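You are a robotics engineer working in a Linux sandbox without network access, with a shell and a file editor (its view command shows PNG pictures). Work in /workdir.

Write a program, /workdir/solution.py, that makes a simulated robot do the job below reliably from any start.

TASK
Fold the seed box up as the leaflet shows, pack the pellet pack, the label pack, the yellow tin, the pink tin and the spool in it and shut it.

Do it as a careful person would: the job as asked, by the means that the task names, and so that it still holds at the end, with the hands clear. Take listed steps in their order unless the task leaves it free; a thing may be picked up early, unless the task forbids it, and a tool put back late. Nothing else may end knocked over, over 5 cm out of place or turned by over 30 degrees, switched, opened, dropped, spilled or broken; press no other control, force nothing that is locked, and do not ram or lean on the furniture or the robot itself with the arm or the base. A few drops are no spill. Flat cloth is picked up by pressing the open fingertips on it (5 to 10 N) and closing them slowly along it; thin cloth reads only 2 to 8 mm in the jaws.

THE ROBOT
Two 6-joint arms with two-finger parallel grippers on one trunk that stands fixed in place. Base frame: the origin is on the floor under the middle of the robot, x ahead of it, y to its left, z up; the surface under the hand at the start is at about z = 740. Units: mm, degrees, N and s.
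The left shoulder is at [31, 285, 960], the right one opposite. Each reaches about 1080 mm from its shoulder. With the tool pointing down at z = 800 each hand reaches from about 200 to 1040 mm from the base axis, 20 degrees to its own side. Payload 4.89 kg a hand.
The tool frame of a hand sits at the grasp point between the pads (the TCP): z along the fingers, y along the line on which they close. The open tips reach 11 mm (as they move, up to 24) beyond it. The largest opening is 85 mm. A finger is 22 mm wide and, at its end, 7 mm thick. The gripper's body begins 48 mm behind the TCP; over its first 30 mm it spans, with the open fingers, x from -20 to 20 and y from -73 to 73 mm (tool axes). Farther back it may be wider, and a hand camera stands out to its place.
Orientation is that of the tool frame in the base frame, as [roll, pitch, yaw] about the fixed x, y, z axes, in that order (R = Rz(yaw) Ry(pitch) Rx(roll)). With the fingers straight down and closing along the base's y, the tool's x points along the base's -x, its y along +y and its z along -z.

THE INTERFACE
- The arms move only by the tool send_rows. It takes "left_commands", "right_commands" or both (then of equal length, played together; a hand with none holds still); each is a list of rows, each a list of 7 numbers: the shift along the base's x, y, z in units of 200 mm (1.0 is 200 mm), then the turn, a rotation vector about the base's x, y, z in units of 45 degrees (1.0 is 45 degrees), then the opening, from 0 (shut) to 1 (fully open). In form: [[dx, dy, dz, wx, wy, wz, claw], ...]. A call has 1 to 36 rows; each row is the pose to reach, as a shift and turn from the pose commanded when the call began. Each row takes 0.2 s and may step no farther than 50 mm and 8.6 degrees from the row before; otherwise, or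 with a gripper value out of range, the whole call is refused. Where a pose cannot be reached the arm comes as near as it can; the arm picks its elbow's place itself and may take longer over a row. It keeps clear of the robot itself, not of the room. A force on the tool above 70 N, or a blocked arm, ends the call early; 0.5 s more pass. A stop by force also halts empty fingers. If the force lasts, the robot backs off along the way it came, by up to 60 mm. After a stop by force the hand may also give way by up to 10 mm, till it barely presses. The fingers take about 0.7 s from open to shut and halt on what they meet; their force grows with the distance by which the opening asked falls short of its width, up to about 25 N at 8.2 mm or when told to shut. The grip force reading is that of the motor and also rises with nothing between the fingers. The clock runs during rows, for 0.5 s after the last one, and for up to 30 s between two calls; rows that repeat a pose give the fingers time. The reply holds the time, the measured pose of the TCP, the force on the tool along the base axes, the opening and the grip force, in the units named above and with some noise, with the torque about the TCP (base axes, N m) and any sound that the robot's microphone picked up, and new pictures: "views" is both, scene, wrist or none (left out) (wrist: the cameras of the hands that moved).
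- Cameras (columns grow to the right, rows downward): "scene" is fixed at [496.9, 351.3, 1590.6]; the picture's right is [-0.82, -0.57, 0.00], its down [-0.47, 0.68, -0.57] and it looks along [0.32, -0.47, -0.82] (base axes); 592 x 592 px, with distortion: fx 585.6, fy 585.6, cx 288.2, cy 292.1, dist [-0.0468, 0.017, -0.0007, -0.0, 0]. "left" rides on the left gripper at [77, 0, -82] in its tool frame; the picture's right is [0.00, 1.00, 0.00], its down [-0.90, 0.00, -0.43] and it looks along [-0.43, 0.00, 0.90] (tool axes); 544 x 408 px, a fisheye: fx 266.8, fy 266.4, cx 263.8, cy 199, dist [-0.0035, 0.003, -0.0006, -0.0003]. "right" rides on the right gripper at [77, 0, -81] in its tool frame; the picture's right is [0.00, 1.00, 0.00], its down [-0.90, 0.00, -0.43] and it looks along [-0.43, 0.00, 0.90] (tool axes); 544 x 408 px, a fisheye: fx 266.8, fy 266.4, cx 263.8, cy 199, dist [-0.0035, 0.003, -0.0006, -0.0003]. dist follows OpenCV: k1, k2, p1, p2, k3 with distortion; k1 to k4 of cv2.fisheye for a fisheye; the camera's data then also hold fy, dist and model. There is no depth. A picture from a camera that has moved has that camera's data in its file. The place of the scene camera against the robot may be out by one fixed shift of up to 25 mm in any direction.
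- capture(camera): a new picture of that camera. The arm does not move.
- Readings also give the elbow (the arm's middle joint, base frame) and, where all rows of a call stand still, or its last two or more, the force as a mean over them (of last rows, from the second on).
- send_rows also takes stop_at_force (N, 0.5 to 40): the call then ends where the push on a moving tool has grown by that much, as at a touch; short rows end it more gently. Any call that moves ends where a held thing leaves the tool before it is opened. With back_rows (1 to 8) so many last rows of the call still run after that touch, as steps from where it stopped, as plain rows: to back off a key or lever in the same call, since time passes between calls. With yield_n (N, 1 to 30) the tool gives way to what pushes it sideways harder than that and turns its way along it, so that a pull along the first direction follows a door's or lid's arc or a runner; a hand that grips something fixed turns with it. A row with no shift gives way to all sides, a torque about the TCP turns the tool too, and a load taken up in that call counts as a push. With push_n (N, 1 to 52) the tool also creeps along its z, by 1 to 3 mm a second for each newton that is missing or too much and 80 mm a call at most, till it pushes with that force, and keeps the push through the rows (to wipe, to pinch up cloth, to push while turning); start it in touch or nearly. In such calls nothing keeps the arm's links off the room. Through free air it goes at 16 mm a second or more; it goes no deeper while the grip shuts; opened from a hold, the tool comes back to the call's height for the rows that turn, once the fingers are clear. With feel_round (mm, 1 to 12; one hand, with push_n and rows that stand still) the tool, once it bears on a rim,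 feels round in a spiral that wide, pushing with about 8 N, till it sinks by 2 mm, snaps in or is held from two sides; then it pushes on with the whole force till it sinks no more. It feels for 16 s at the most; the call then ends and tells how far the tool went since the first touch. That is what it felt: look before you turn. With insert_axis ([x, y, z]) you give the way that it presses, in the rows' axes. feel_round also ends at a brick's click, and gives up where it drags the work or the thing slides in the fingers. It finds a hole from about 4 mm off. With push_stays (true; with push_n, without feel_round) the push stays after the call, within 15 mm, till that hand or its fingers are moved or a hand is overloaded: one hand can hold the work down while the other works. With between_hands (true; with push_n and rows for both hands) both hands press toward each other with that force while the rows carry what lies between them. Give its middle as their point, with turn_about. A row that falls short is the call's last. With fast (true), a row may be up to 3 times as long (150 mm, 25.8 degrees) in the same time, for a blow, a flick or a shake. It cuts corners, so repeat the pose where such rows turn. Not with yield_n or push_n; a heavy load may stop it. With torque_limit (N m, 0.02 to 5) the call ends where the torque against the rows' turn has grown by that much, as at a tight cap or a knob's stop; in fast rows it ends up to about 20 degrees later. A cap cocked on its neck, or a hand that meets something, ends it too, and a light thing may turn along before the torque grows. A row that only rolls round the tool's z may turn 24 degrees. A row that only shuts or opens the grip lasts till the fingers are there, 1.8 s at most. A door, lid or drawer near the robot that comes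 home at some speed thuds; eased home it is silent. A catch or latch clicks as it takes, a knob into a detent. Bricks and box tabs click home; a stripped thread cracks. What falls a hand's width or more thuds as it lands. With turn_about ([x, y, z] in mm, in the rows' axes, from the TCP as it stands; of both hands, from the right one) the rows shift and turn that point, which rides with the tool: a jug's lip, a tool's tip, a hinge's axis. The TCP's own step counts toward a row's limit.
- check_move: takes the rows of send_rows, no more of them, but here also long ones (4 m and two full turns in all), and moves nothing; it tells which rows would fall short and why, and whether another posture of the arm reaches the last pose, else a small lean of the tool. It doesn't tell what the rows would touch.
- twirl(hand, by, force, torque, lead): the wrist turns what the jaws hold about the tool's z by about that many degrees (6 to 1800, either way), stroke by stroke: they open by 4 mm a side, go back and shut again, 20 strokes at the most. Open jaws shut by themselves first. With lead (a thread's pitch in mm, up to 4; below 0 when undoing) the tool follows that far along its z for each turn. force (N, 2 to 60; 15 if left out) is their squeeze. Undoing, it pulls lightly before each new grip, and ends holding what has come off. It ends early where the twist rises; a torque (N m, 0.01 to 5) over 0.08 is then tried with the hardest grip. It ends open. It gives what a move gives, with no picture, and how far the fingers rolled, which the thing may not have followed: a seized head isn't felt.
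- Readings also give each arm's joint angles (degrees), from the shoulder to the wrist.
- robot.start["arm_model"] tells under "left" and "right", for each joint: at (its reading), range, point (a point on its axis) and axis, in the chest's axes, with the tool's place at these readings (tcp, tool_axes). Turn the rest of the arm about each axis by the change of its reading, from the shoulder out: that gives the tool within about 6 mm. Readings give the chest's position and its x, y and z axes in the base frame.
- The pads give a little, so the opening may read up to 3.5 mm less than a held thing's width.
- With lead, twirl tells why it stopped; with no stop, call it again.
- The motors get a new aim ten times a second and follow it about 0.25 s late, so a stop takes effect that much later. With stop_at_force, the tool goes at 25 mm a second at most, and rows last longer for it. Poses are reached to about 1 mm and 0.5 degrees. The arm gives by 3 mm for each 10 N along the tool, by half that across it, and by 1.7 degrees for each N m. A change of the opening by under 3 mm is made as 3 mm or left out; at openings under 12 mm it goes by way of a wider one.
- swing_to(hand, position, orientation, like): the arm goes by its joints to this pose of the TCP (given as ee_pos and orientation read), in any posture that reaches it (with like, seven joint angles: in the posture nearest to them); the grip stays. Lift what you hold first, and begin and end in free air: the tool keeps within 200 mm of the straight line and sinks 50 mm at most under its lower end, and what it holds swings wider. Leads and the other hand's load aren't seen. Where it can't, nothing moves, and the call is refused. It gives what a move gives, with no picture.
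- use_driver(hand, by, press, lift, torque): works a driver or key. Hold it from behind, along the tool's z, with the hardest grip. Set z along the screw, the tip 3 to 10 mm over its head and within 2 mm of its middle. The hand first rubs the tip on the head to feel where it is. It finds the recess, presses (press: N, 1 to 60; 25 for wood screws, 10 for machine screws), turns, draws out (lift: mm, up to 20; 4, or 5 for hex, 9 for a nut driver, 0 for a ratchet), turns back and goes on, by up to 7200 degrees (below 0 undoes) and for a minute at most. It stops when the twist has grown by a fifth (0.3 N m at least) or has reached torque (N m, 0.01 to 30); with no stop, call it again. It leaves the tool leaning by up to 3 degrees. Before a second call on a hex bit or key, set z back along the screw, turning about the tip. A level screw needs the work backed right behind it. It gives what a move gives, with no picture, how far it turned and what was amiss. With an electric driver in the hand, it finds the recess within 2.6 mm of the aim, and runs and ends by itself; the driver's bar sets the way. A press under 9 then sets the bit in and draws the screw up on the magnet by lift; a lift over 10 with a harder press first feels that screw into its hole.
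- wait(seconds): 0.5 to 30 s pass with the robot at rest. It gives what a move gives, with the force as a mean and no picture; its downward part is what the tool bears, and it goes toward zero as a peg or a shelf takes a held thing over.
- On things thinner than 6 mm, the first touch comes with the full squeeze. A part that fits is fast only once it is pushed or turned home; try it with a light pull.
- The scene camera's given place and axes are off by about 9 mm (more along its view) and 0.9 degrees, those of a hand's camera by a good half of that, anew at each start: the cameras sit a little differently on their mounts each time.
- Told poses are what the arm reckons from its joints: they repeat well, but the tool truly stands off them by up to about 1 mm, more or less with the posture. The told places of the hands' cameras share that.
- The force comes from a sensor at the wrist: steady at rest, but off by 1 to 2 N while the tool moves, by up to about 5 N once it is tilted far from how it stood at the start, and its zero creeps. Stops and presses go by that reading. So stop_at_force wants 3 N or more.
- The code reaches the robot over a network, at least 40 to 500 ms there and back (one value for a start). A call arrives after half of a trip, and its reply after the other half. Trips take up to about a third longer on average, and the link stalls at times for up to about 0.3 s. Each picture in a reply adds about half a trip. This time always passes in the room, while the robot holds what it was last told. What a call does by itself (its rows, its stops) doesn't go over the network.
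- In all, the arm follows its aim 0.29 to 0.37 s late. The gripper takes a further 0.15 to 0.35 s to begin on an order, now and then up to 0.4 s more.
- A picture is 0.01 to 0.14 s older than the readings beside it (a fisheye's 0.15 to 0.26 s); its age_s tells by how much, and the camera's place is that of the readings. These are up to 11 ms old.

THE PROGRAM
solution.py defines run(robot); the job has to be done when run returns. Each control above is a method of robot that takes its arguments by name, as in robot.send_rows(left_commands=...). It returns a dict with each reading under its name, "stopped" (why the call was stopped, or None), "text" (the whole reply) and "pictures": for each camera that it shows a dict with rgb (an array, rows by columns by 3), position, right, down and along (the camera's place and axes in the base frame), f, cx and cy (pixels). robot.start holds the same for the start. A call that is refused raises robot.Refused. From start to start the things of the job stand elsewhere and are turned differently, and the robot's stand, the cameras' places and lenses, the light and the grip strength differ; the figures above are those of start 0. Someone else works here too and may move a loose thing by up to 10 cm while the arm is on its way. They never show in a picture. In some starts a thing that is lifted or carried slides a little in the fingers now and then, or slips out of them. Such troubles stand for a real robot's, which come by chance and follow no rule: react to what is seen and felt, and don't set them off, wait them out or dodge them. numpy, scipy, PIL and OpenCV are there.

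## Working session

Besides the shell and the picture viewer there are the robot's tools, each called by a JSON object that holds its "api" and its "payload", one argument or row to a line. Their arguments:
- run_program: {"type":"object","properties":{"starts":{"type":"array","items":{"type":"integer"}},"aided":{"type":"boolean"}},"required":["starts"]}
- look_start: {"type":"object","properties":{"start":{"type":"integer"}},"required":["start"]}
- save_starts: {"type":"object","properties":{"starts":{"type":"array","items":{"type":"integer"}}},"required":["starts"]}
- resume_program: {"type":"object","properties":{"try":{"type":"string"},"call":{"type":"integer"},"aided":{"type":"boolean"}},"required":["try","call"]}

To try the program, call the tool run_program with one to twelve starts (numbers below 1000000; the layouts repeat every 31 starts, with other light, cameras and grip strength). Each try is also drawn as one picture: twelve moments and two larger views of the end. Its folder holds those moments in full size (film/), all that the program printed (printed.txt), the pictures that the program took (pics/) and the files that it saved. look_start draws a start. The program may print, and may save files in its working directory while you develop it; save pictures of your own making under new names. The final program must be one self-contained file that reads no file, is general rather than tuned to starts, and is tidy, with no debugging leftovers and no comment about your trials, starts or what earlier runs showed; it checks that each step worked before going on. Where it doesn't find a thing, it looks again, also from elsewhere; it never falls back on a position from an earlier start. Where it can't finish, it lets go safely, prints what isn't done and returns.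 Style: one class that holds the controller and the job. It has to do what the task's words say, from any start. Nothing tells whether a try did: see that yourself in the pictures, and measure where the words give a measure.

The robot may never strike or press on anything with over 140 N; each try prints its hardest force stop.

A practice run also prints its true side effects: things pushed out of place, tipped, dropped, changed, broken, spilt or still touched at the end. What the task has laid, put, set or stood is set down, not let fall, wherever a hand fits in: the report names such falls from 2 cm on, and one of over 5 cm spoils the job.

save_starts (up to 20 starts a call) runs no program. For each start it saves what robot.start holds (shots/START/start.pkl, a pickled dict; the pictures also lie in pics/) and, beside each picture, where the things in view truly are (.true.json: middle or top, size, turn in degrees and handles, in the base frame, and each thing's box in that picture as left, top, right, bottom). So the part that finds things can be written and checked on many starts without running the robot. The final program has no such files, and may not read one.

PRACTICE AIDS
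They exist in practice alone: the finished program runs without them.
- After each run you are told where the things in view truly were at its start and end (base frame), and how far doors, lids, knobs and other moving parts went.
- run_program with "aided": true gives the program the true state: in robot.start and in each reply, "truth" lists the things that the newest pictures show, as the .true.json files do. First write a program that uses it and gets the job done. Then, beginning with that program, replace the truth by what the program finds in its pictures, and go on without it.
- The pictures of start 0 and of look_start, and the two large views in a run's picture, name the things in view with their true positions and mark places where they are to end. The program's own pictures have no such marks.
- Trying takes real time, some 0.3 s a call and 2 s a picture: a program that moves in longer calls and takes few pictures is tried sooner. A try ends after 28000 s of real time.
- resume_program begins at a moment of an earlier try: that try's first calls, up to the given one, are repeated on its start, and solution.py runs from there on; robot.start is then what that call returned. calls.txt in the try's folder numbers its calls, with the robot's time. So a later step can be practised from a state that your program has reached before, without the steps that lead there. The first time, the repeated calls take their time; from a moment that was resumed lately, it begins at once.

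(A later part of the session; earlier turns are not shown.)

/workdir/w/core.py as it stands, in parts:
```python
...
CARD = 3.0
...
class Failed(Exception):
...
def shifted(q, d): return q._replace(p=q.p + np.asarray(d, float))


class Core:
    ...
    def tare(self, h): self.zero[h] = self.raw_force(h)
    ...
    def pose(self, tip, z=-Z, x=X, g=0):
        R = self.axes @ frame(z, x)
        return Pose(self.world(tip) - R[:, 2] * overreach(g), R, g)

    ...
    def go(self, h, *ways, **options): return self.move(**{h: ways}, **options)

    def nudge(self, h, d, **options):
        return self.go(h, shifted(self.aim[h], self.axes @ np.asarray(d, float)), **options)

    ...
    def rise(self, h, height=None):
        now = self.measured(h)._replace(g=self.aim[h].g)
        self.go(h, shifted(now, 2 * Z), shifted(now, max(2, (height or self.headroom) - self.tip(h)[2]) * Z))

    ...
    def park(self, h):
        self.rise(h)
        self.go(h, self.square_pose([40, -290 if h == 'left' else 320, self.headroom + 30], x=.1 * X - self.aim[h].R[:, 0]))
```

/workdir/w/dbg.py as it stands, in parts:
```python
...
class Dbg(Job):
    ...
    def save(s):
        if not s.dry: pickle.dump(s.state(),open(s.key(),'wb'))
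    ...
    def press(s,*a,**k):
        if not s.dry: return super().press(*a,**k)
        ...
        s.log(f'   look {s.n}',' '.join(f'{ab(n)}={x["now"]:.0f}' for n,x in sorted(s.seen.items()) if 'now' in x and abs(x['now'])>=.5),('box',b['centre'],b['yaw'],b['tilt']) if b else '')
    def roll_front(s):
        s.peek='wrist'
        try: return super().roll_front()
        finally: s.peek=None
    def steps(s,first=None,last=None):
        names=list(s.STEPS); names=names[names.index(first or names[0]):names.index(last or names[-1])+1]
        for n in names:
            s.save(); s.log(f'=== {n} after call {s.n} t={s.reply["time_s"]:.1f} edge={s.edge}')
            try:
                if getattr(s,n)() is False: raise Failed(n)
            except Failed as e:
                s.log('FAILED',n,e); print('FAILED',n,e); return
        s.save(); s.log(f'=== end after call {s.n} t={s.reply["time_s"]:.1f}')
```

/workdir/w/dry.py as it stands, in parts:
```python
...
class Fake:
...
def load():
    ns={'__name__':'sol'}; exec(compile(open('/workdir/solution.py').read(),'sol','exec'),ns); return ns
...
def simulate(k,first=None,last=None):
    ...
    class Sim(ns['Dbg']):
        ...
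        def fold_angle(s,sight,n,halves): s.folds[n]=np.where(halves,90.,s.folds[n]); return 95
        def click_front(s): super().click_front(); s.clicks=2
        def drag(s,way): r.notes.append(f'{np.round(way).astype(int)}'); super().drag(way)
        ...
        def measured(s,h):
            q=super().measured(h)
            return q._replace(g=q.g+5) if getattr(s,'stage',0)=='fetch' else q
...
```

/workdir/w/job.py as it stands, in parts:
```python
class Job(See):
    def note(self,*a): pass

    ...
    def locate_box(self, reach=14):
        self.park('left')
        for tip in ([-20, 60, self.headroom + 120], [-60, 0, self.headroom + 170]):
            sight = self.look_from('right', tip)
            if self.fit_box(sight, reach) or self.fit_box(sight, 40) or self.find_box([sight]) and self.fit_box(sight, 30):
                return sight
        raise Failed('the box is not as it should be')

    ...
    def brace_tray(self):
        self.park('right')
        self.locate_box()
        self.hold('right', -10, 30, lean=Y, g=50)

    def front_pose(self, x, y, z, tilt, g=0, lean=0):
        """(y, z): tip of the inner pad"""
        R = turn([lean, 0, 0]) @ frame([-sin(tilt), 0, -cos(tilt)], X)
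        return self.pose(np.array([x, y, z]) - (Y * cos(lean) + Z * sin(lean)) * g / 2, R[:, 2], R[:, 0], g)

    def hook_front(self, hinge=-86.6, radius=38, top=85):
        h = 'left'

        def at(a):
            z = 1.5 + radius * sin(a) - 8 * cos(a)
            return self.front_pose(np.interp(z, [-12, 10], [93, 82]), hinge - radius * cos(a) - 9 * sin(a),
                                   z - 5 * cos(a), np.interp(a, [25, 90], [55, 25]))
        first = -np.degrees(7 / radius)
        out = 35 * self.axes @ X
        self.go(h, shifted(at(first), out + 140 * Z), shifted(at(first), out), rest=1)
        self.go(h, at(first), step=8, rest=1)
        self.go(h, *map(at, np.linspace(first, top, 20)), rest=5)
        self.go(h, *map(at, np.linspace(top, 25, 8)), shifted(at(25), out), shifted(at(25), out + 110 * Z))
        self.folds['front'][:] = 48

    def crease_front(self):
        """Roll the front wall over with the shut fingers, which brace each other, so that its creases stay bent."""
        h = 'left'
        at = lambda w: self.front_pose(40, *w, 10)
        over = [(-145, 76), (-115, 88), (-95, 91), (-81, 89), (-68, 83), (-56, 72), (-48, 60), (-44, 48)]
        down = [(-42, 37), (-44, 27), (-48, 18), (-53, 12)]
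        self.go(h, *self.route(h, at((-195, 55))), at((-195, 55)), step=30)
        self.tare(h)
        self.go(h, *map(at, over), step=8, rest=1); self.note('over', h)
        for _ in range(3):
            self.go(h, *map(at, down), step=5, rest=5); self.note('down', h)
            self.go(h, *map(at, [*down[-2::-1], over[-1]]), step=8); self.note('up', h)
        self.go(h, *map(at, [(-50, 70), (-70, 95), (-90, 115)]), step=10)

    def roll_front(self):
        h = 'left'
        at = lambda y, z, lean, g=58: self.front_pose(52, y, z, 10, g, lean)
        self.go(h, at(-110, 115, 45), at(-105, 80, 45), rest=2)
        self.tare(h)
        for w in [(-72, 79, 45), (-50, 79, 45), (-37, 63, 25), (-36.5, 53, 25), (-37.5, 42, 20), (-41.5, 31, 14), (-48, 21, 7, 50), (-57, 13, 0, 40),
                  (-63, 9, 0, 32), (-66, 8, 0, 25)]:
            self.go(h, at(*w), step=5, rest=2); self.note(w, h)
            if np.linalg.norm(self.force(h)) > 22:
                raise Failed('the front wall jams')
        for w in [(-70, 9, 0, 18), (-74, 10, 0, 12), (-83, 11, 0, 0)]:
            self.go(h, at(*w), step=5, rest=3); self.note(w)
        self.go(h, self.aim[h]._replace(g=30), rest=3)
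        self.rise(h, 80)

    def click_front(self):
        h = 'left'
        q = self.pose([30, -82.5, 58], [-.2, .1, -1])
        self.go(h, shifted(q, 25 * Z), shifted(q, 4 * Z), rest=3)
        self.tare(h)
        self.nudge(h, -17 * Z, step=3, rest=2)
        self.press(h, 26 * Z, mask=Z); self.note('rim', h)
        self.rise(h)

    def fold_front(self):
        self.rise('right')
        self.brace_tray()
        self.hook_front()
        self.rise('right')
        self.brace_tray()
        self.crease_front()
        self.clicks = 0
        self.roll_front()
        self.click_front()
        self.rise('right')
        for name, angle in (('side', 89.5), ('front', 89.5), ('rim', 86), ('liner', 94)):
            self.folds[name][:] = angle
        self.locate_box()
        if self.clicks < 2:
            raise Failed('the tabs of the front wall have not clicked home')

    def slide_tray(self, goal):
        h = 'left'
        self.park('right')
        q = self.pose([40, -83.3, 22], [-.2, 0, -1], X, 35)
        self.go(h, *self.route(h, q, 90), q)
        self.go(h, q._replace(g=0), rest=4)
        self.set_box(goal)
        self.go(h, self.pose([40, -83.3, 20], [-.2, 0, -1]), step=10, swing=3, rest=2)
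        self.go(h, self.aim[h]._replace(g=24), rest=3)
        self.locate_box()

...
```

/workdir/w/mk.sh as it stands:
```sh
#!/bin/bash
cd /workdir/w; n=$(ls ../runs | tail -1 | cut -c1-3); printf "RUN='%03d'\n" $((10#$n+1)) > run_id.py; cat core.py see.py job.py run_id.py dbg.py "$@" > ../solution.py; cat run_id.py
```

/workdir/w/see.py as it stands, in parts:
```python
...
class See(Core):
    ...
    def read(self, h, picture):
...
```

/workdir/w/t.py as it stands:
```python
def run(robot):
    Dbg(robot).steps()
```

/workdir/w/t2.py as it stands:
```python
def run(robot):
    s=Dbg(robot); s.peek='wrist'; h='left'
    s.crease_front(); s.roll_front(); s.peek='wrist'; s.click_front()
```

```bash
cd /workdir/w; tail -n +17 log/044_9.txt | sed 's/LBE=9. //; s/RBE=9. //; s/(.box., //'
```

```text
   look 132 FW=52 IW=32 LS=88 RFE=88 RS=88 WT=56 [665.0, -231.0, 741.0], 179.0, 0)
   look 133 FW=58 IW=32 LS=88 RFE=88 RS=88 WT=57 [665.0, -231.0, 741.0], 179.0, 0)
#133 (-72, 79, 45) t=362 | L [ 52.6 -92.7  59.4] e[ 0.7 -0.2  0.8] F[ 0.5 -0.5  0.4] g58.3
   look 134 FW=85 IW=32 LS=88 RFE=89 RS=88 WT=56 [665.0, -231.0, 741.0], 179.0, 0)
#134 (-50, 79, 45) t=364 | L [ 52.5 -71.6  59.7] e[ 0.5 -1.   1.1] F[ 0.9 -3.2  1.4] g58.8
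   look 135 FW=88 IW=32 LS=88 RFE=89 RS=88 WT=56 [665.0, -231.0, 741.0], 179.0, 0)
#135 (-37, 63, 25) t=366 | L [ 52.7 -63.7  50.9] e[ 0.6 -0.4  0. ] F[ 0.  -2.6 -1.9] g58.8
   look 136 FW=90 IW=34 LS=88 RFE=90 RS=88 WT=61 [665.0, -231.0, 741.0], 179.0, 0)
#136 (-36.5, 53, 25) t=369 | L [ 52.7 -62.8  42.6] e[ 0.7 -0.   1.8] F[ 0.4 -2.9  2.8] g58.1
   look 137 FW=84 IW=38 LS=88 RFE=90 RS=88 WT=74 [665.0, -231.0, 741.0], 179.0, 0)
#137 (-37.5, 42, 20) t=370 | L [ 52.7 -65.1  33. ] e[ 0.7 -0.4  1. ] F[ 0.6 -0.6  1.5] g57.6
   look 138 FW=84 IW=48 LS=88 RFE=89 RS=88 WT=75 [665.0, -231.0, 741.0], 179.0, 0)
#138 (-41.5, 31, 14) t=372 | L [ 52.6 -68.9  25.7] e[0.6 0.7 1.8] F[1.8 1.7 2.2] g57.6
   look 139 FW=86 IW=57 LS=89 RFE=89 RS=89 WT=79 [665.0, -231.0, 741.0], 179.0, 0)
#139 (-48, 21, 7, 50) t=374 | L [ 52.7 -72.1  19.4] e[0.6 0.7 1.3] F[1.5 2.  2.3] g50.4
   look 140 FW=88 IW=66 LS=89 RFE=90 RS=89 WT=85 [665.0, -231.0, 741.0], 179.0, 0)
#140 (-57, 13, 0, 40) t=375 | L [ 52.7 -76.7  13.7] e[0.6 0.2 0.6] F[1.7 2.9 0.9] g40.8
   look 141 FW=89 IW=66 LS=89 RFE=90 RS=89 WT=92 [665.0, -231.0, 741.0], 179.0, 0)
#141 (-63, 9, 0, 32) t=376 | L [ 53.3 -78.6  10. ] e[1.2 0.3 1.1] F[0.4 2.8 0.6] g31.9
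   look 142 FW=89 IW=68 LS=89 RFE=90 RS=89 WT=93 [665.0, -231.0, 741.0], 179.0, 0)
#142 (-66, 8, 0, 25) t=378 | L [ 52.9 -77.7   9.2] e[0.8 0.6 1.2] F[1.8 4.  1.2] g25.9
   look 143 FW=89 IW=84 LS=89 RFE=90 RS=89 WT=82 [665.0, -231.0, 741.0], 179.0, 0)
#143 (-70, 9, 0, 18) t=381 | L [ 52.7 -79.5   9.4] e[ 0.6 -0.7  0.4] F[3.4 0.5 0.8] g20.9 | R [-10.7  30.    8. ] e[-1.5  0.7 10.7] F[ 1.8 -0.1 24.8] g50.9
   look 144 FW=89 IW=100 LS=89 RFE=90 RS=89 WT=73 [665.0, -231.0, 741.0], 179.0, 0)
#144 (-74, 10, 0, 12) t=383 | L [ 52.8 -81.7   9.6] e[ 0.7 -1.8 -0.4] F[ 1.7 -3.4 -0.2] g15.6 | R [-10.7  30.2   7.9] e[-1.5  0.9 10.6] F[ 1.7  0.2 24.8] g50.9
   look 145 FW=90 IW=109 LS=89 RFE=90 RS=88 WT=71 [666.0, -231.0, 741.0], 179.0, 0)
#145 (-83, 11, 0, 0) t=385 | L [ 52.9 -83.9   9.8] e[ 0.8 -1.  -1.2] F[ 0.9 -2.6 -2.4] g9.1 | R [-10.9  30.5   8. ] e[-1.6  1.2 10.6] F[ 1.6  1.  24.9] g51.1
   look 146 FW=90 IW=102 LS=89 RFE=90 RS=89 WT=77 [666.0, -231.0, 741.0], 179.0, 0)
   look 147 FW=90 IW=102 LS=89 RFE=90 RS=89 WT=77 [666.0, -231.0, 741.0], 179.0, 0)
   look 148 FW=90 IW=102 LS=89 RFE=90 RS=89 WT=78 [666.0, -231.0, 741.0], 179.0, 0)
   look 149 FW=90 IW=98 LS=89 RFE=91 RS=89 WT=81 [666.0, -231.0, 741.0], 179.0, 0)
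#149 >> heard: click, click 
   look 150 FW=90 IW=96 LS=89 RFE=91 RS=89 WT=83 [666.0, -231.0, 741.0], 179.0, 0)
#150 rim t=395 | L [ 30.6 -81.4  55.9] e[ 0.6  1.  14.1] F[ 5.4 -1.6 24.6] g0.0
   look 151 FW=90 IW=96 LS=89 RFE=90 RS=89 WT=84 [666.0, -231.0, 741.0], 179.0, 0)
```

```bash
cd /workdir/w; python - <<'E'
s=open('job.py').read()
a=s.index("    def roll_front(self):"); b=s.index("    def slide_tray(self, goal):")
s=s[:a]+'''    def roll_front(self):
        """Stand the wall up with the outer pad, turn its liner down with the inner one and squeeze them together."""
        h = 'left'
        at = lambda y, z, lean=0, g=58: self.front_pose(52, y, z, 10, g, lean)
        self.go(h, at(-110, 115, 45), at(-105, 80, 45), rest=2)
        self.go(h, at(-50, 79, 45), at(-37, 63, 25), step=7, swing=5)
        self.go(h, at(-36.5, 53, 25), at(-37.5, 42, 20), at(-41.5, 31, 14), at(-48, 21, 7, 50), at(-57, 13, 0, 40),
                at(-63, 9, 0, 32), at(-66, 8, 0, 25), step=4, rest=2); self.note('rolled', h)
        for y, z, g in ((-70, 9, 18), (-74, 10, 12), (-83, 11, 0)):
            self.go(h, at(y, z, 0, g), step=4, rest=3); self.note('pinch', h)
        flat = self.measured(h).g < 3 * CARD + 3
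        self.go(h, self.aim[h]._replace(g=30 if flat else 60), rest=4)
        self.rise(h, 100)
        return flat

    def click_front(self):
        """Press on the rim until both tabs have clicked into their slots."""
        h = 'left'
        for x, force in ((30, 34), (-45, 40), (55, 40)):
            q = self.pose([x, -82.5, 58], [-.2, .1, -1])
            self.go(h, shifted(q, 25 * Z), shifted(q, 4 * Z), rest=3)
            self.tare(h)
            self.nudge(h, -19 * Z, step=3, rest=2)
            self.press(h, force * Z, mask=Z); self.note('rim', h)
            self.rise(h, 80)
            if self.clicks >= 2:
                return True
        return False

    def fold_front(self):
        self.brace_tray()
        self.hook_front()
        self.clicks = 0
        for _ in range(3):
            self.brace_tray()
            self.crease_front()
            if self.roll_front() and self.click_front():
                for name, angle in (('side', 89), ('front', 89.5), ('rim', 85), ('liner', 95)):
                    self.folds[name][:] = angle
                return
        raise Failed('the tabs of the front wall do not click home')

'''+s[b:]
s=s.replace("""        self.go(h, *map(at, [(-50, 70), (-70, 95), (-90, 115)]), step=10)
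""","""        self.go(h, *map(at, [(-50, 70), (-70, 95), (-90, 115)]), step=10)
        for name, angle in (('front', 52), ('rim', 55), ('liner', 32)):
            self.folds[name][:] = angle
""")
s=s.replace("""        h = 'left'
        self.park('right')
        q = self.pose([40, -83.3, 22], [-.2, 0, -1], X, 35)""","""        h = 'left'
        self.park('right')
        self.locate_box()
        self.park('right')
        q = self.pose([40, -83.3, 22], [-.2, 0, -1], X, 35)""")
open('job.py','w').write(s)
s=open('dbg.py').read()
a=s.index("    def roll_front(s):"); b=s.index("    def steps(s")
s=s[:a]+s[b:]
open('dbg.py','w').write(s)
open('t2.py','w').write('''def run(robot):
    s=Dbg(robot); s.clicks=0
    s.crease_front(); print(s.roll_front(), s.click_front())
    for name, angle in (('side', 89), ('front', 89.5), ('rim', 85), ('liner', 95)): s.folds[name][:] = angle
    s.steps('fold_lid_edges')
''')
E
sed -i 's/def click_front(s): super().click_front(); s.clicks=2/def click_front(s): s.clicks=2; return super().click_front()/' dry.py
./mk.sh t.py; OMP_NUM_THREADS=1 python dry.py L 9 24 6 ; ./mk.sh t2.py
```

```text
RUN='045'
9: 241 calls 767s [-101   17    8] r15 pel r15 lab r15 yel r15 draw pin 70 r15 pin r15 spo
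24: 246 calls 782s [-121  -32   -4] r15 draw pel 31 r15 pel r15 lab r15 draw yel 80 r15 yel r15 pin r15 spo
6: 246 calls 781s [-106  -12   20] r15 draw pel 102 r15 pel r15 draw lab 44 r15 lab r15 yel r15 pin r15 spo
RUN='045'
```

{"api": "resume_program", "payload": {
  "try": "041_start9",
  "call": 122,
  "aided": true
}}

```text
start 9: the program ran to its end; ended at 866 s after 187 calls; force stops 0; side effects: none; picture: runs/045_start9/film.png
truly, at the start (base frame, mm): seed box middle [752.0, -245.0, 741.0], turned 173.0 degrees; pellet pack middle [655.0, 28.0, 752.0], turned -159.0 degrees; seed box inside top [752.0, -247.0, 743.0], turned 173.0 degrees; label pack middle [860.0, 242.0, 750.0], turned 96.0 degrees; yellow tin middle [898.0, 75.0, 751.0], turned -42.0 degrees; pink tin middle [952.0, -24.0, 751.0], turned 1.0 degrees; spool middle [638.0, 169.0, 753.0], turned 156.0 degrees; seed box right back ear middle [612.0, -340.0, 741.0], turned to 0.0 degrees (shut 90.0, open 0.0); seed box right side middle [626.0, -229.0, 741.0], turned to 0.0 degrees (shut 90.0, open 0.0); seed box right lid wing middle [608.0, -451.0, 741.0], turned to 0.0 degrees (shut 90.0, open 0.0); seed box back wall middle [738.0, -356.0, 741.0], turned to -0.0 degrees (shut 90.0, open 0.0); seed box right front ear middle [640.0, -117.0, 741.0], turned to -0.0 degrees (shut 90.0, open 0.0); seed box lid middle [724.0, -462.0, 741.0], turned to 0.0 degrees (shut 90.0, open 0.0); seed box front wall middle [766.0, -134.0, 741.0], turned to -0.0 degrees (shut 90.0, open 0.0); seed box lid flap middle [712.0, -564.0, 741.0], turned to 0.0 degrees (shut 90.0, open 0.0); seed box wall top middle [770.0, -105.0, 741.0], turned to -0.0 degrees (shut 90.0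, open 0.0)
truly, at the end (base frame, mm): seed box middle [660.0, -135.0, 741.0], turned 178.0 degrees; yellow tin middle [718.0, -170.0, 754.0], turned -20.0 degrees; pink tin middle [659.0, -169.0, 754.0], turned 28.0 degrees; spool middle [603.0, -170.0, 756.0], turned 179.0 degrees; seed box right lid wing middle [565.0, -135.0, 776.0], turned to 97.2 degrees (shut 90.0, open 0.0); seed box lid middle [660.0, -142.0, 795.0], turned to 90.6 degrees (shut 90.0, open 0.0); seed box right side middle [559.0, -131.0, 767.0], turned to 90.3 degrees (shut 90.0, open 0.0); seed box right back ear middle [584.0, -216.0, 767.0], turned to 89.5 degrees (shut 90.0, open 0.0); seed box back wall middle [657.0, -222.0, 767.0], turned to 87.4 degrees (shut 90.0, open 0.0); seed box wall top middle [663.0, -51.0, 793.0], turned to 88.7 degrees (shut 90.0, open 0.0); seed box lid flap middle [663.0, -60.0, 777.0], turned to 88.7 degrees (shut 90.0, open 0.0); seed box inner wall middle [663.0, -55.0, 768.0], turned to 90.5 degrees (shut 90.0, open 0.0); seed box front wall middle [663.0, -48.0, 767.0], turned to 89.4 degrees (shut 90.0, open 0.0); seed box left back ear middle [730.0, -221.0, 767.0], turned to 89.4 degrees (shut 90.0, open 0.0); seed box left lid wing middle [754.0, -141.0, 776.0], turned to 96.8 degrees (shut 90.0, open 0.0); seed box left side middle [762.0, -138.0, 767.0], turned to 89.5 degrees (shut 90.0, open 0.0)
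truly, parts that move: seed box right back ear turns from 90 (shut) to 0 (open) degrees: 0 at the start, 0 to 90.7 on the way, 89.5 at the end; seed box right side turns from 90 (shut) to 0 (open) degrees: 0 at the start, 0 to 90.3 on the way, 90.3 at the end; seed box right lid wing turns from 90 (shut) to 0 (open) degrees: 0 at the start, 0 to 167.8 on the way, 97.2 at the end; seed box back wall turns from 90 (shut) to 0 (open) degrees: -0 at the start, -0.2 to 90.5 on the way, 87.4 at the end; seed box right front ear turns from 90 (shut) to 0 (open) degrees: -0 at the start, -0 to 92.1 on the way, 89.6 at the end; seed box lid turns from 90 (shut) to 0 (open) degrees: 0 at the start, -0.6 to 91.9 on the way, 90.6 at the end; seed box front wall turns from 90 (shut) to 0 (open) degrees: -0 at the start, -0 to 90.6 on the way, 89.4 at the end; seed box lid flap turns from 90 (shut) to 0 (open) degrees: 0 at the start, 0 to 150.3 on the way, 88.7 at the end
state loaded
True True
```

View /workdir/runs/045_start9/film.png

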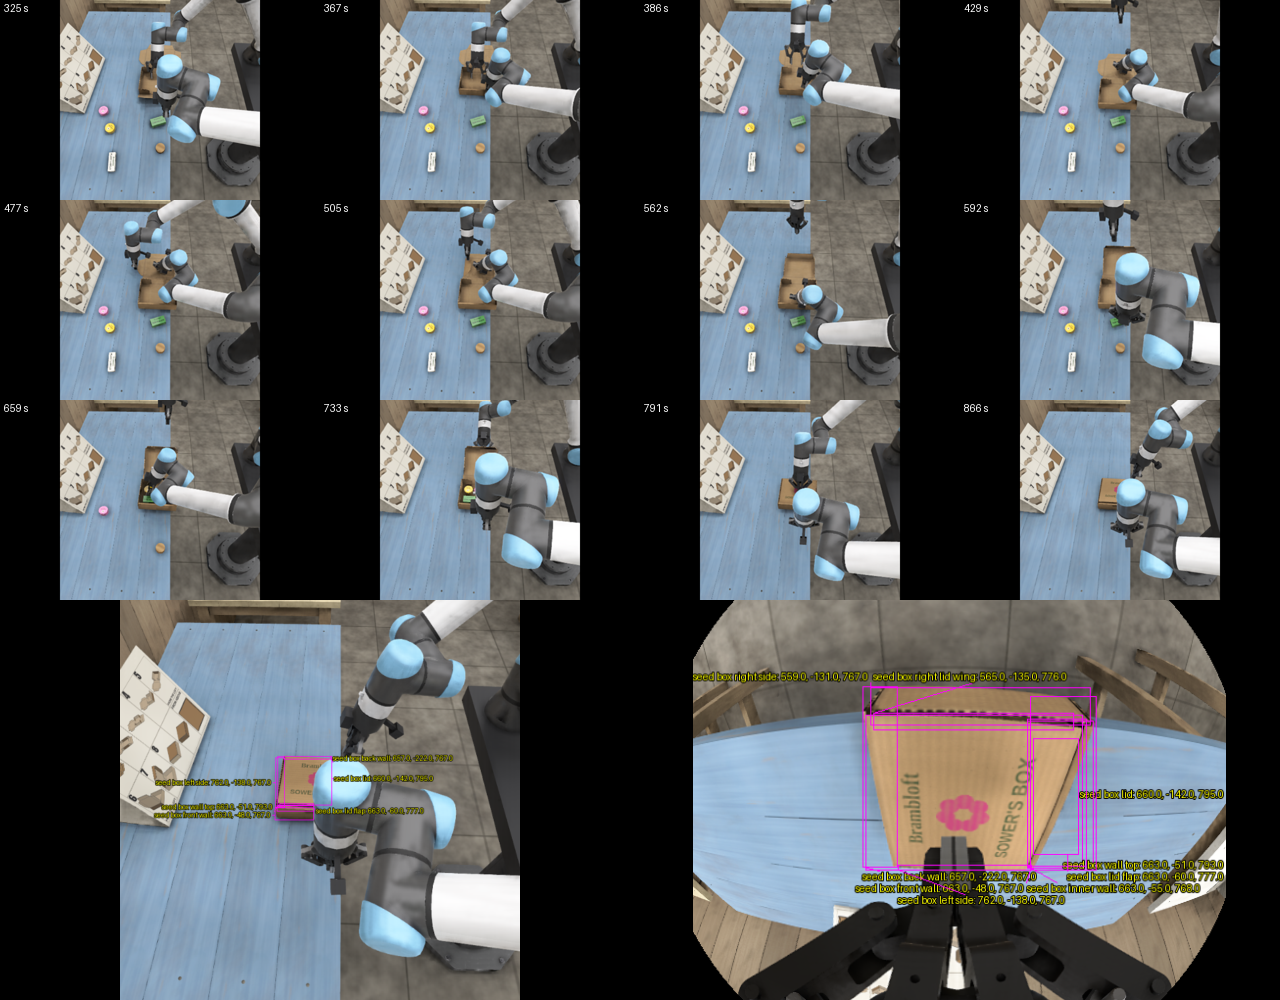

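```bash
cd /workdir/w; cat log/045_9.txt | sed 's/LBE=9. //; s/RBE=9. //; s/(.box., //' | cut -c1-210 | tail -n +8
```

```text
#134 rolled t=366 | L [ 52.6 -77.7  10.6] e[0.6 0.7 2.6] F[-1.5  5.   2.7] g25.9
#135 pinch t=369 | L [ 52.5 -78.9  10.5] e[ 0.6 -0.2  1.4] F[-0.8  2.3  1.6] g21.1
#136 pinch t=371 | L [ 52.5 -81.7  10.7] e[ 0.5 -1.8  0.7] F[-0.4 -3.2  2. ] g14.9
#137 pinch t=372 | L [ 52.4 -84.3  11.1] e[ 0.5 -1.2  0.1] F[ 1.6 -1.3 -1.7] g9.1
#141 >> heard: click, click 
#142 rim t=383 | L [ 30.7 -81.9  55.4] e[ 0.7  0.5 17.9] F[ 7.1 -3.5 31.9] g0.0
=== fold_lid_edges after call 143 t=383.9 edge=589.5624478753966
#144 >>  stopped in row 4 (right hand): the held thing left the tool; the comma
#144 stop t=385 | L [ 31.  -81.9  80.3] e[0. 0. 0.] F[ 0.4 -0.1 -0.8] g0.0 | R [-10.1  30.4  91.2] e[0. 0. 0.] F[ 0.3 -0.  -1. ] g49.2
   look 150 FW=89 IW=90 LS=89 RFE=90 RS=89 WT=89 [665.0, -231.0, 742.0], 179.0, 0)
#150 fit t=395 good 861 stray 0 err [ 0.5 -1.5 -0.1] si[0]=89 si[1]=89 frar[0]=89 frar[1]=90 baar[0]=91 baar[1]=91 fr=89 ri=85 li=95
   look 160 FW=89 IW=90 LS=89 RFE=90 RS=89 WT=89 [661.0, -140.0, 742.0], 180.0, 0)
#160 fit t=416 good 826 stray 0 err [ 0.1 -1.2 -0.1] si[0]=89 si[1]=89 frar[0]=89 frar[1]=90 baar[0]=92 baar[1]=90 fr=89 ri=85 li=95
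#165 hold t=431 | L [-10.1 200.1   7.7] e[-2.3  0.7 15.5] F[-1.  -0.5 24.1] g0.0
#167 over t=442 | R [ 79.  274.9  10.8] e[ 1.1 -0.2  1.4] F[3.5 0.9 3.5] g0.0
#169 over t=449 | R [ 78.7 275.   10.4] e[0.8 0.1 1. ] F[2.6 1.  3.3] g0.0
#171 over t=456 | R [ 78.1 274.9   9.8] e[ 0.2 -0.   0.4] F[ 2.8 -1.5  3.1] g0.0
   look 175 LS=89 RLW=97 RS=89 [661.0, -139.0, 742.0], 180.0, 0)
#175 fit t=465 good 440 stray 10 err [-0.9 -1.5 -0.2] si[0]=89 si[1]=89 frar[0]=89 frar[1]=90 baar[0]=92 baar[1]=90 fr=89 ri=85 li=95 wi[0]=96
#175 angle t=465 wing 96.5
#179 edge t=477 | R [-151.8  201.6    1. ] e[-4.3 -0.4  2.5] F[-16.9  -0.6  -1.1] g0.0
#182 arc t=483 | L [-11.2 200.7   7.5] e[ 1.7  1.9 21.4] F[ 9.1 -1.4 33.9] g0.0 | R [-127.7  201.7   39.7] e[-2.   0.2  5.1] F[-8.3 -0.8  6.3] g0.0
#184 over t=492 | R [-78.9 274.6  11.3] e[-0.9 -0.4  1.9] F[-2.2  0.1  2.7] g0.0
#186 over t=498 | R [-78.7 274.7  10.6] e[-0.7 -0.3  1.2] F[-1.6 -0.6  2.8] g0.0
#188 over t=505 | R [-78.3 274.7  10.6] e[-0.3 -0.3  1.2] F[-2.5 -0.5  2.5] g0.0
   look 192 LLW=97 LS=89 RLW=97 RS=89 [662.0, -139.0, 742.0], 180.0, 0)
#192 fit t=513 good 415 stray 7 err [-0.8 -1.6 -0.2] si[0]=88 si[1]=89 frar[0]=89 frar[1]=90 baar[0]=92 baar[1]=90 fr=89 ri=85 li=95 wi[0]=96 wi[1]=97
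#192 angle t=513 wing 96.8
#196 edge t=522 | R [-10.4 353.3   0.2] e[-0.5  3.1  1.7] F[2.5 9.5 2.7] g0.0
#198 arc t=527 | L [-10.7 200.8   7.4] e[-2.2 -1.4 21.6] F[-0.9 -7.5 33.2] g0.0 | R [-10.3 330.8  38.6] e[-1.1  3.3  5.7] F[ 1.3 10.7 10.7] g0.0
#200 over t=534 | R [-10.9 285.   15.5] e[-0.9 -0.6  1.9] F[0.  0.9 3.3] g0.0
#202 over t=541 | R [-10.3 284.9  14.4] e[-0.3 -0.7  0.8] F[-0.8  2.   2.8] g0.0
#204 over t=547 | R [-10.6 284.8  14.3] e[-0.6 -0.8  0.7] F[0.8 2.  2.7] g0.0
   look 208 LLW=97 LS=89 LF=87 RLW=97 RS=89 [662.0, -140.0, 742.0], 180.0, 0)
#208 fit t=553 good 347 stray 13 err [-1.3 -0.1 -0.3] si[0]=88 si[1]=89 frar[0]=89 frar[1]=90 baar[0]=92 baar[1]=90 fr=89 ri=85 li=95 wi[0]=97 wi[1]=96 fl=119
#208 angle t=553 flap 119.4
=== raise_back after call 208 t=553.0 edge=589.5624478753966
#212 hold t=562 | L [ -0.5 -25.    7.7] e[-1.6  0.4 12.9] F[ 0.7  0.5 23.3] g0.0
   look 220 FW=89 IW=90 LFE=90 LLW=97 LF=87 RFE=90 RLW=97 WT=89 [662.0, -139.0, 741.0], 180.0, 0)
#220 fit t=590 good 753 stray 0 err [-1.  -1.1 -0.2] si[0]=88 si[1]=89 frar[0]=89 frar[1]=90 baar[0]=92 baar[1]=89 fr=90 ri=85 li=95 ba=36 li=1 wi[0]=96 wi[1]=97 fl=120
=== pack after call 220 t=590.5 edge=589.5624478753966
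   look 224 FW=89 IW=90 LFE=90 LS=89 LF=87 RFE=90 RLW=97 RS=89 WT=89 [662.0, -139.0, 741.0], 180.0, 0)
#224 thing t=597 pellet pack 0.92 [656.   28.8  20.8] err [ 1.   0.8 -0.2]
#227 gripped t=603 | L [   2.2 -170.1    6.6] e[0.2 0.2 0.1] F[0.8 0.3 0.6] g39.1
#230 >>  stopped in row 12 (left hand): the force on the tool changed by as muc
#230 set down t=610 | L [-48.9 -36.1  16.3] e[0. 0. 0.] F[0.8 1.  1.1] g39.1
   look 235 BW=36 LFE=90 LLW=97 LF=87 RLW=97 WT=89 [662.0, -139.0, 741.0], 180.0, 0)
#235 thing t=619 label pack 0.87 [860.1 239.7  95.8] err [ 0.1 -2.3 -0.2]
#238 gripped t=626 | L [-198.1 -376.9    7.9] e[-0.3  0.1  0.6] F[ 0.6 -0.3  1.8] g29.3
#241 >>  stopped in row 12 (left hand): the force on the tool changed by as muc
#241 set down t=635 | L [ 37.6 -35.3  10.8] e[0. 0. 0.] F[0.7 0.3 0.8] g29.3
   look 246 FW=89 IW=90 LFE=90 LLW=97 LS=89 lid=-1 LF=87 RLW=97 WT=89 [660.0, -135.0, 741.0], 178.0, 0)
#246 thing t=643 yellow tin 1.03 [899.3  75.4   7.7] err [1.3 0.4 0. ]
#249 gripped t=650 | L [-241.  -215.3    5.7] e[ 0.4 -0.5  0.1] F[-0.3  0.1  0.3] g49.9
#252 set down t=658 | L [-61.4  29.4   8.5] e[ 0.3 -0.5  1.7] F[ 0.2 -0.1  2.7] g49.9
   look 257 FW=89 IW=90 LFE=90 LLW=97 LS=89 lid=-1 LF=87 RLW=97 WT=89 [660.0, -135.0, 741.0], 178.0, 0)
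#257 thing t=665 pink tin 1.02 [953.3 -24.5  -3.4] err [ 1.3 -0.5 -0. ]
#259 on top t=672 | L [-294.  -116.2   25.2] e[ 0.6 -0.7  1.2] F[-1.6  0.6  2.5] g0.0
   look 263 FW=89 IW=90 LFE=90 LLW=97 LS=89 lid=-1 LF=87 RLW=97 WT=89 [660.0, -135.0, 741.0], 178.0, 0)
#263 thing t=680 pink tin 1.03 [888.4   7.8   3. ] err [ 0.4 -0.2  0. ]
#266 gripped t=686 | L [-230.  -148.     5.5] e[ 0.6 -0.9 -0. ] F[0.2 0.1 0.8] g49.7
#269 >>  stopped in row 12 (left hand): the force on the tool changed by as muc
#269 set down t=694 | L [-2.3 29.5  8.6] e[0. 0. 0.] F[ 0.5 -0.4  1.3] g49.7
   look 274 FW=89 IW=90 LFE=90 LLW=97 lid=-1 LF=87 RLW=97 RS=89 WT=89 [660.0, -135.0, 741.0], 178.0, 0)
#274 thing t=701 spool 1.10 [639.7 168.7  -1.7] err [ 1.7 -0.3  0. ]
#277 gripped t=707 | L [  18.8 -306.8    6.8] e[-0.   0.4  0.4] F[-0.1 -0.1  0.5] g43.9
#280 >>  stopped in row 12 (left hand): the force on the tool changed by as muc
#280 set down t=715 | L [53.3 30.2 13.2] e[0. 0. 0.] F[ 0.3  0.  -0.2] g43.9
=== shut after call 283 t=720.4 edge=589.5624478753966
   look 287 FW=89 IW=90 LFE=90 LLW=97 lid=-1 LF=87 RLW=97 WT=89 [660.0, -135.0, 741.0], 178.0, 0)
#287 fit t=726 good 749 stray 0 err [-0.6 -1.   0.2] si[0]=89 si[1]=89 frar[0]=89 frar[1]=90 baar[0]=92 baar[1]=89 fr=90 ri=85 li=95 ba=35 li=0 wi[0]=96 wi[1]=97 fl=120
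#293 150 t=749 | L [ -0.5 -87.2  53.3] e[-1.   0.1  8.9] F[ 1.4  0.  16.7] g0.0 | R [ 10.4  -7.3 110.1] e[0.5 0.2 0.4] F[ 0.6 -1.   0.9] g0.0
#294 160 t=752 | L [ -0.5 -87.2  53.3] e[-1.   0.1  8.9] F[ 1.4 -0.2 16.8] g0.0 | R [ 10.4 -15.5  93.4] e[0.4 0.5 0.9] F[-0.8 -0.1  2.4] g0.0
#295 170 t=754 | L [ -0.5 -87.2  53.3] e[-1.   0.1  8.9] F[ 1.4 -0.2 16.8] g0.0 | R [ 10.5 -20.7  76.9] e[0.6 0.3 1. ] F[-0.3 -0.8  1.7] g0.0
#299 lid down t=760 | R [  9.9 -23.2  54.5] e[-0.   0.5  3. ] F[ 1.6 -1.1  7.4] g0.0
   look 304 BW=87 FW=89 IW=90 LBE=89 LLW=97 LS=90 lid=91 LF=89 WT=89 [660.0, -135.0, 741.0], 178.0, 0)
#304 fit t=863 good 588 stray 0 err [ 0.6 -0.8  0.1] si[0]=90 si[1]=91 frar[0]=89 frar[1]=90 baar[0]=92 baar[1]=89 fr=90 ri=85 li=95 ba=87 li=92 wi[0]=96 wi[1]=97 fl=88
   look 306 BW=87 FW=89 IW=90 LBE=89 lid=91 LF=89 RLW=97 RS=90 WT=89 [660.0, -135.0, 741.0], 178.0, 0)
#306 fit t=866 good 611 stray 72 err [ 0.8 -0.1  0.2] si[0]=90 si[1]=91 frar[0]=89 frar[1]=90 baar[0]=92 baar[1]=89 fr=90 ri=85 li=95 ba=87 li=91 wi[0]=96 wi[1]=97 fl=88
=== end after call 306 t=866.0
```

```bash
cd /workdir; python -c "
import pickle
from PIL import Image
import numpy as np
ims=[pickle.load(open(f'w/log/045_9_{n}.pkl','rb'))['picture']['rgb'] for n in ('287','208','304','306')]
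Image.fromarray(np.vstack([np.hstack(ims[:2]),np.hstack(ims[2:])])).save('v.png')
"
```

```text
(no output)
```

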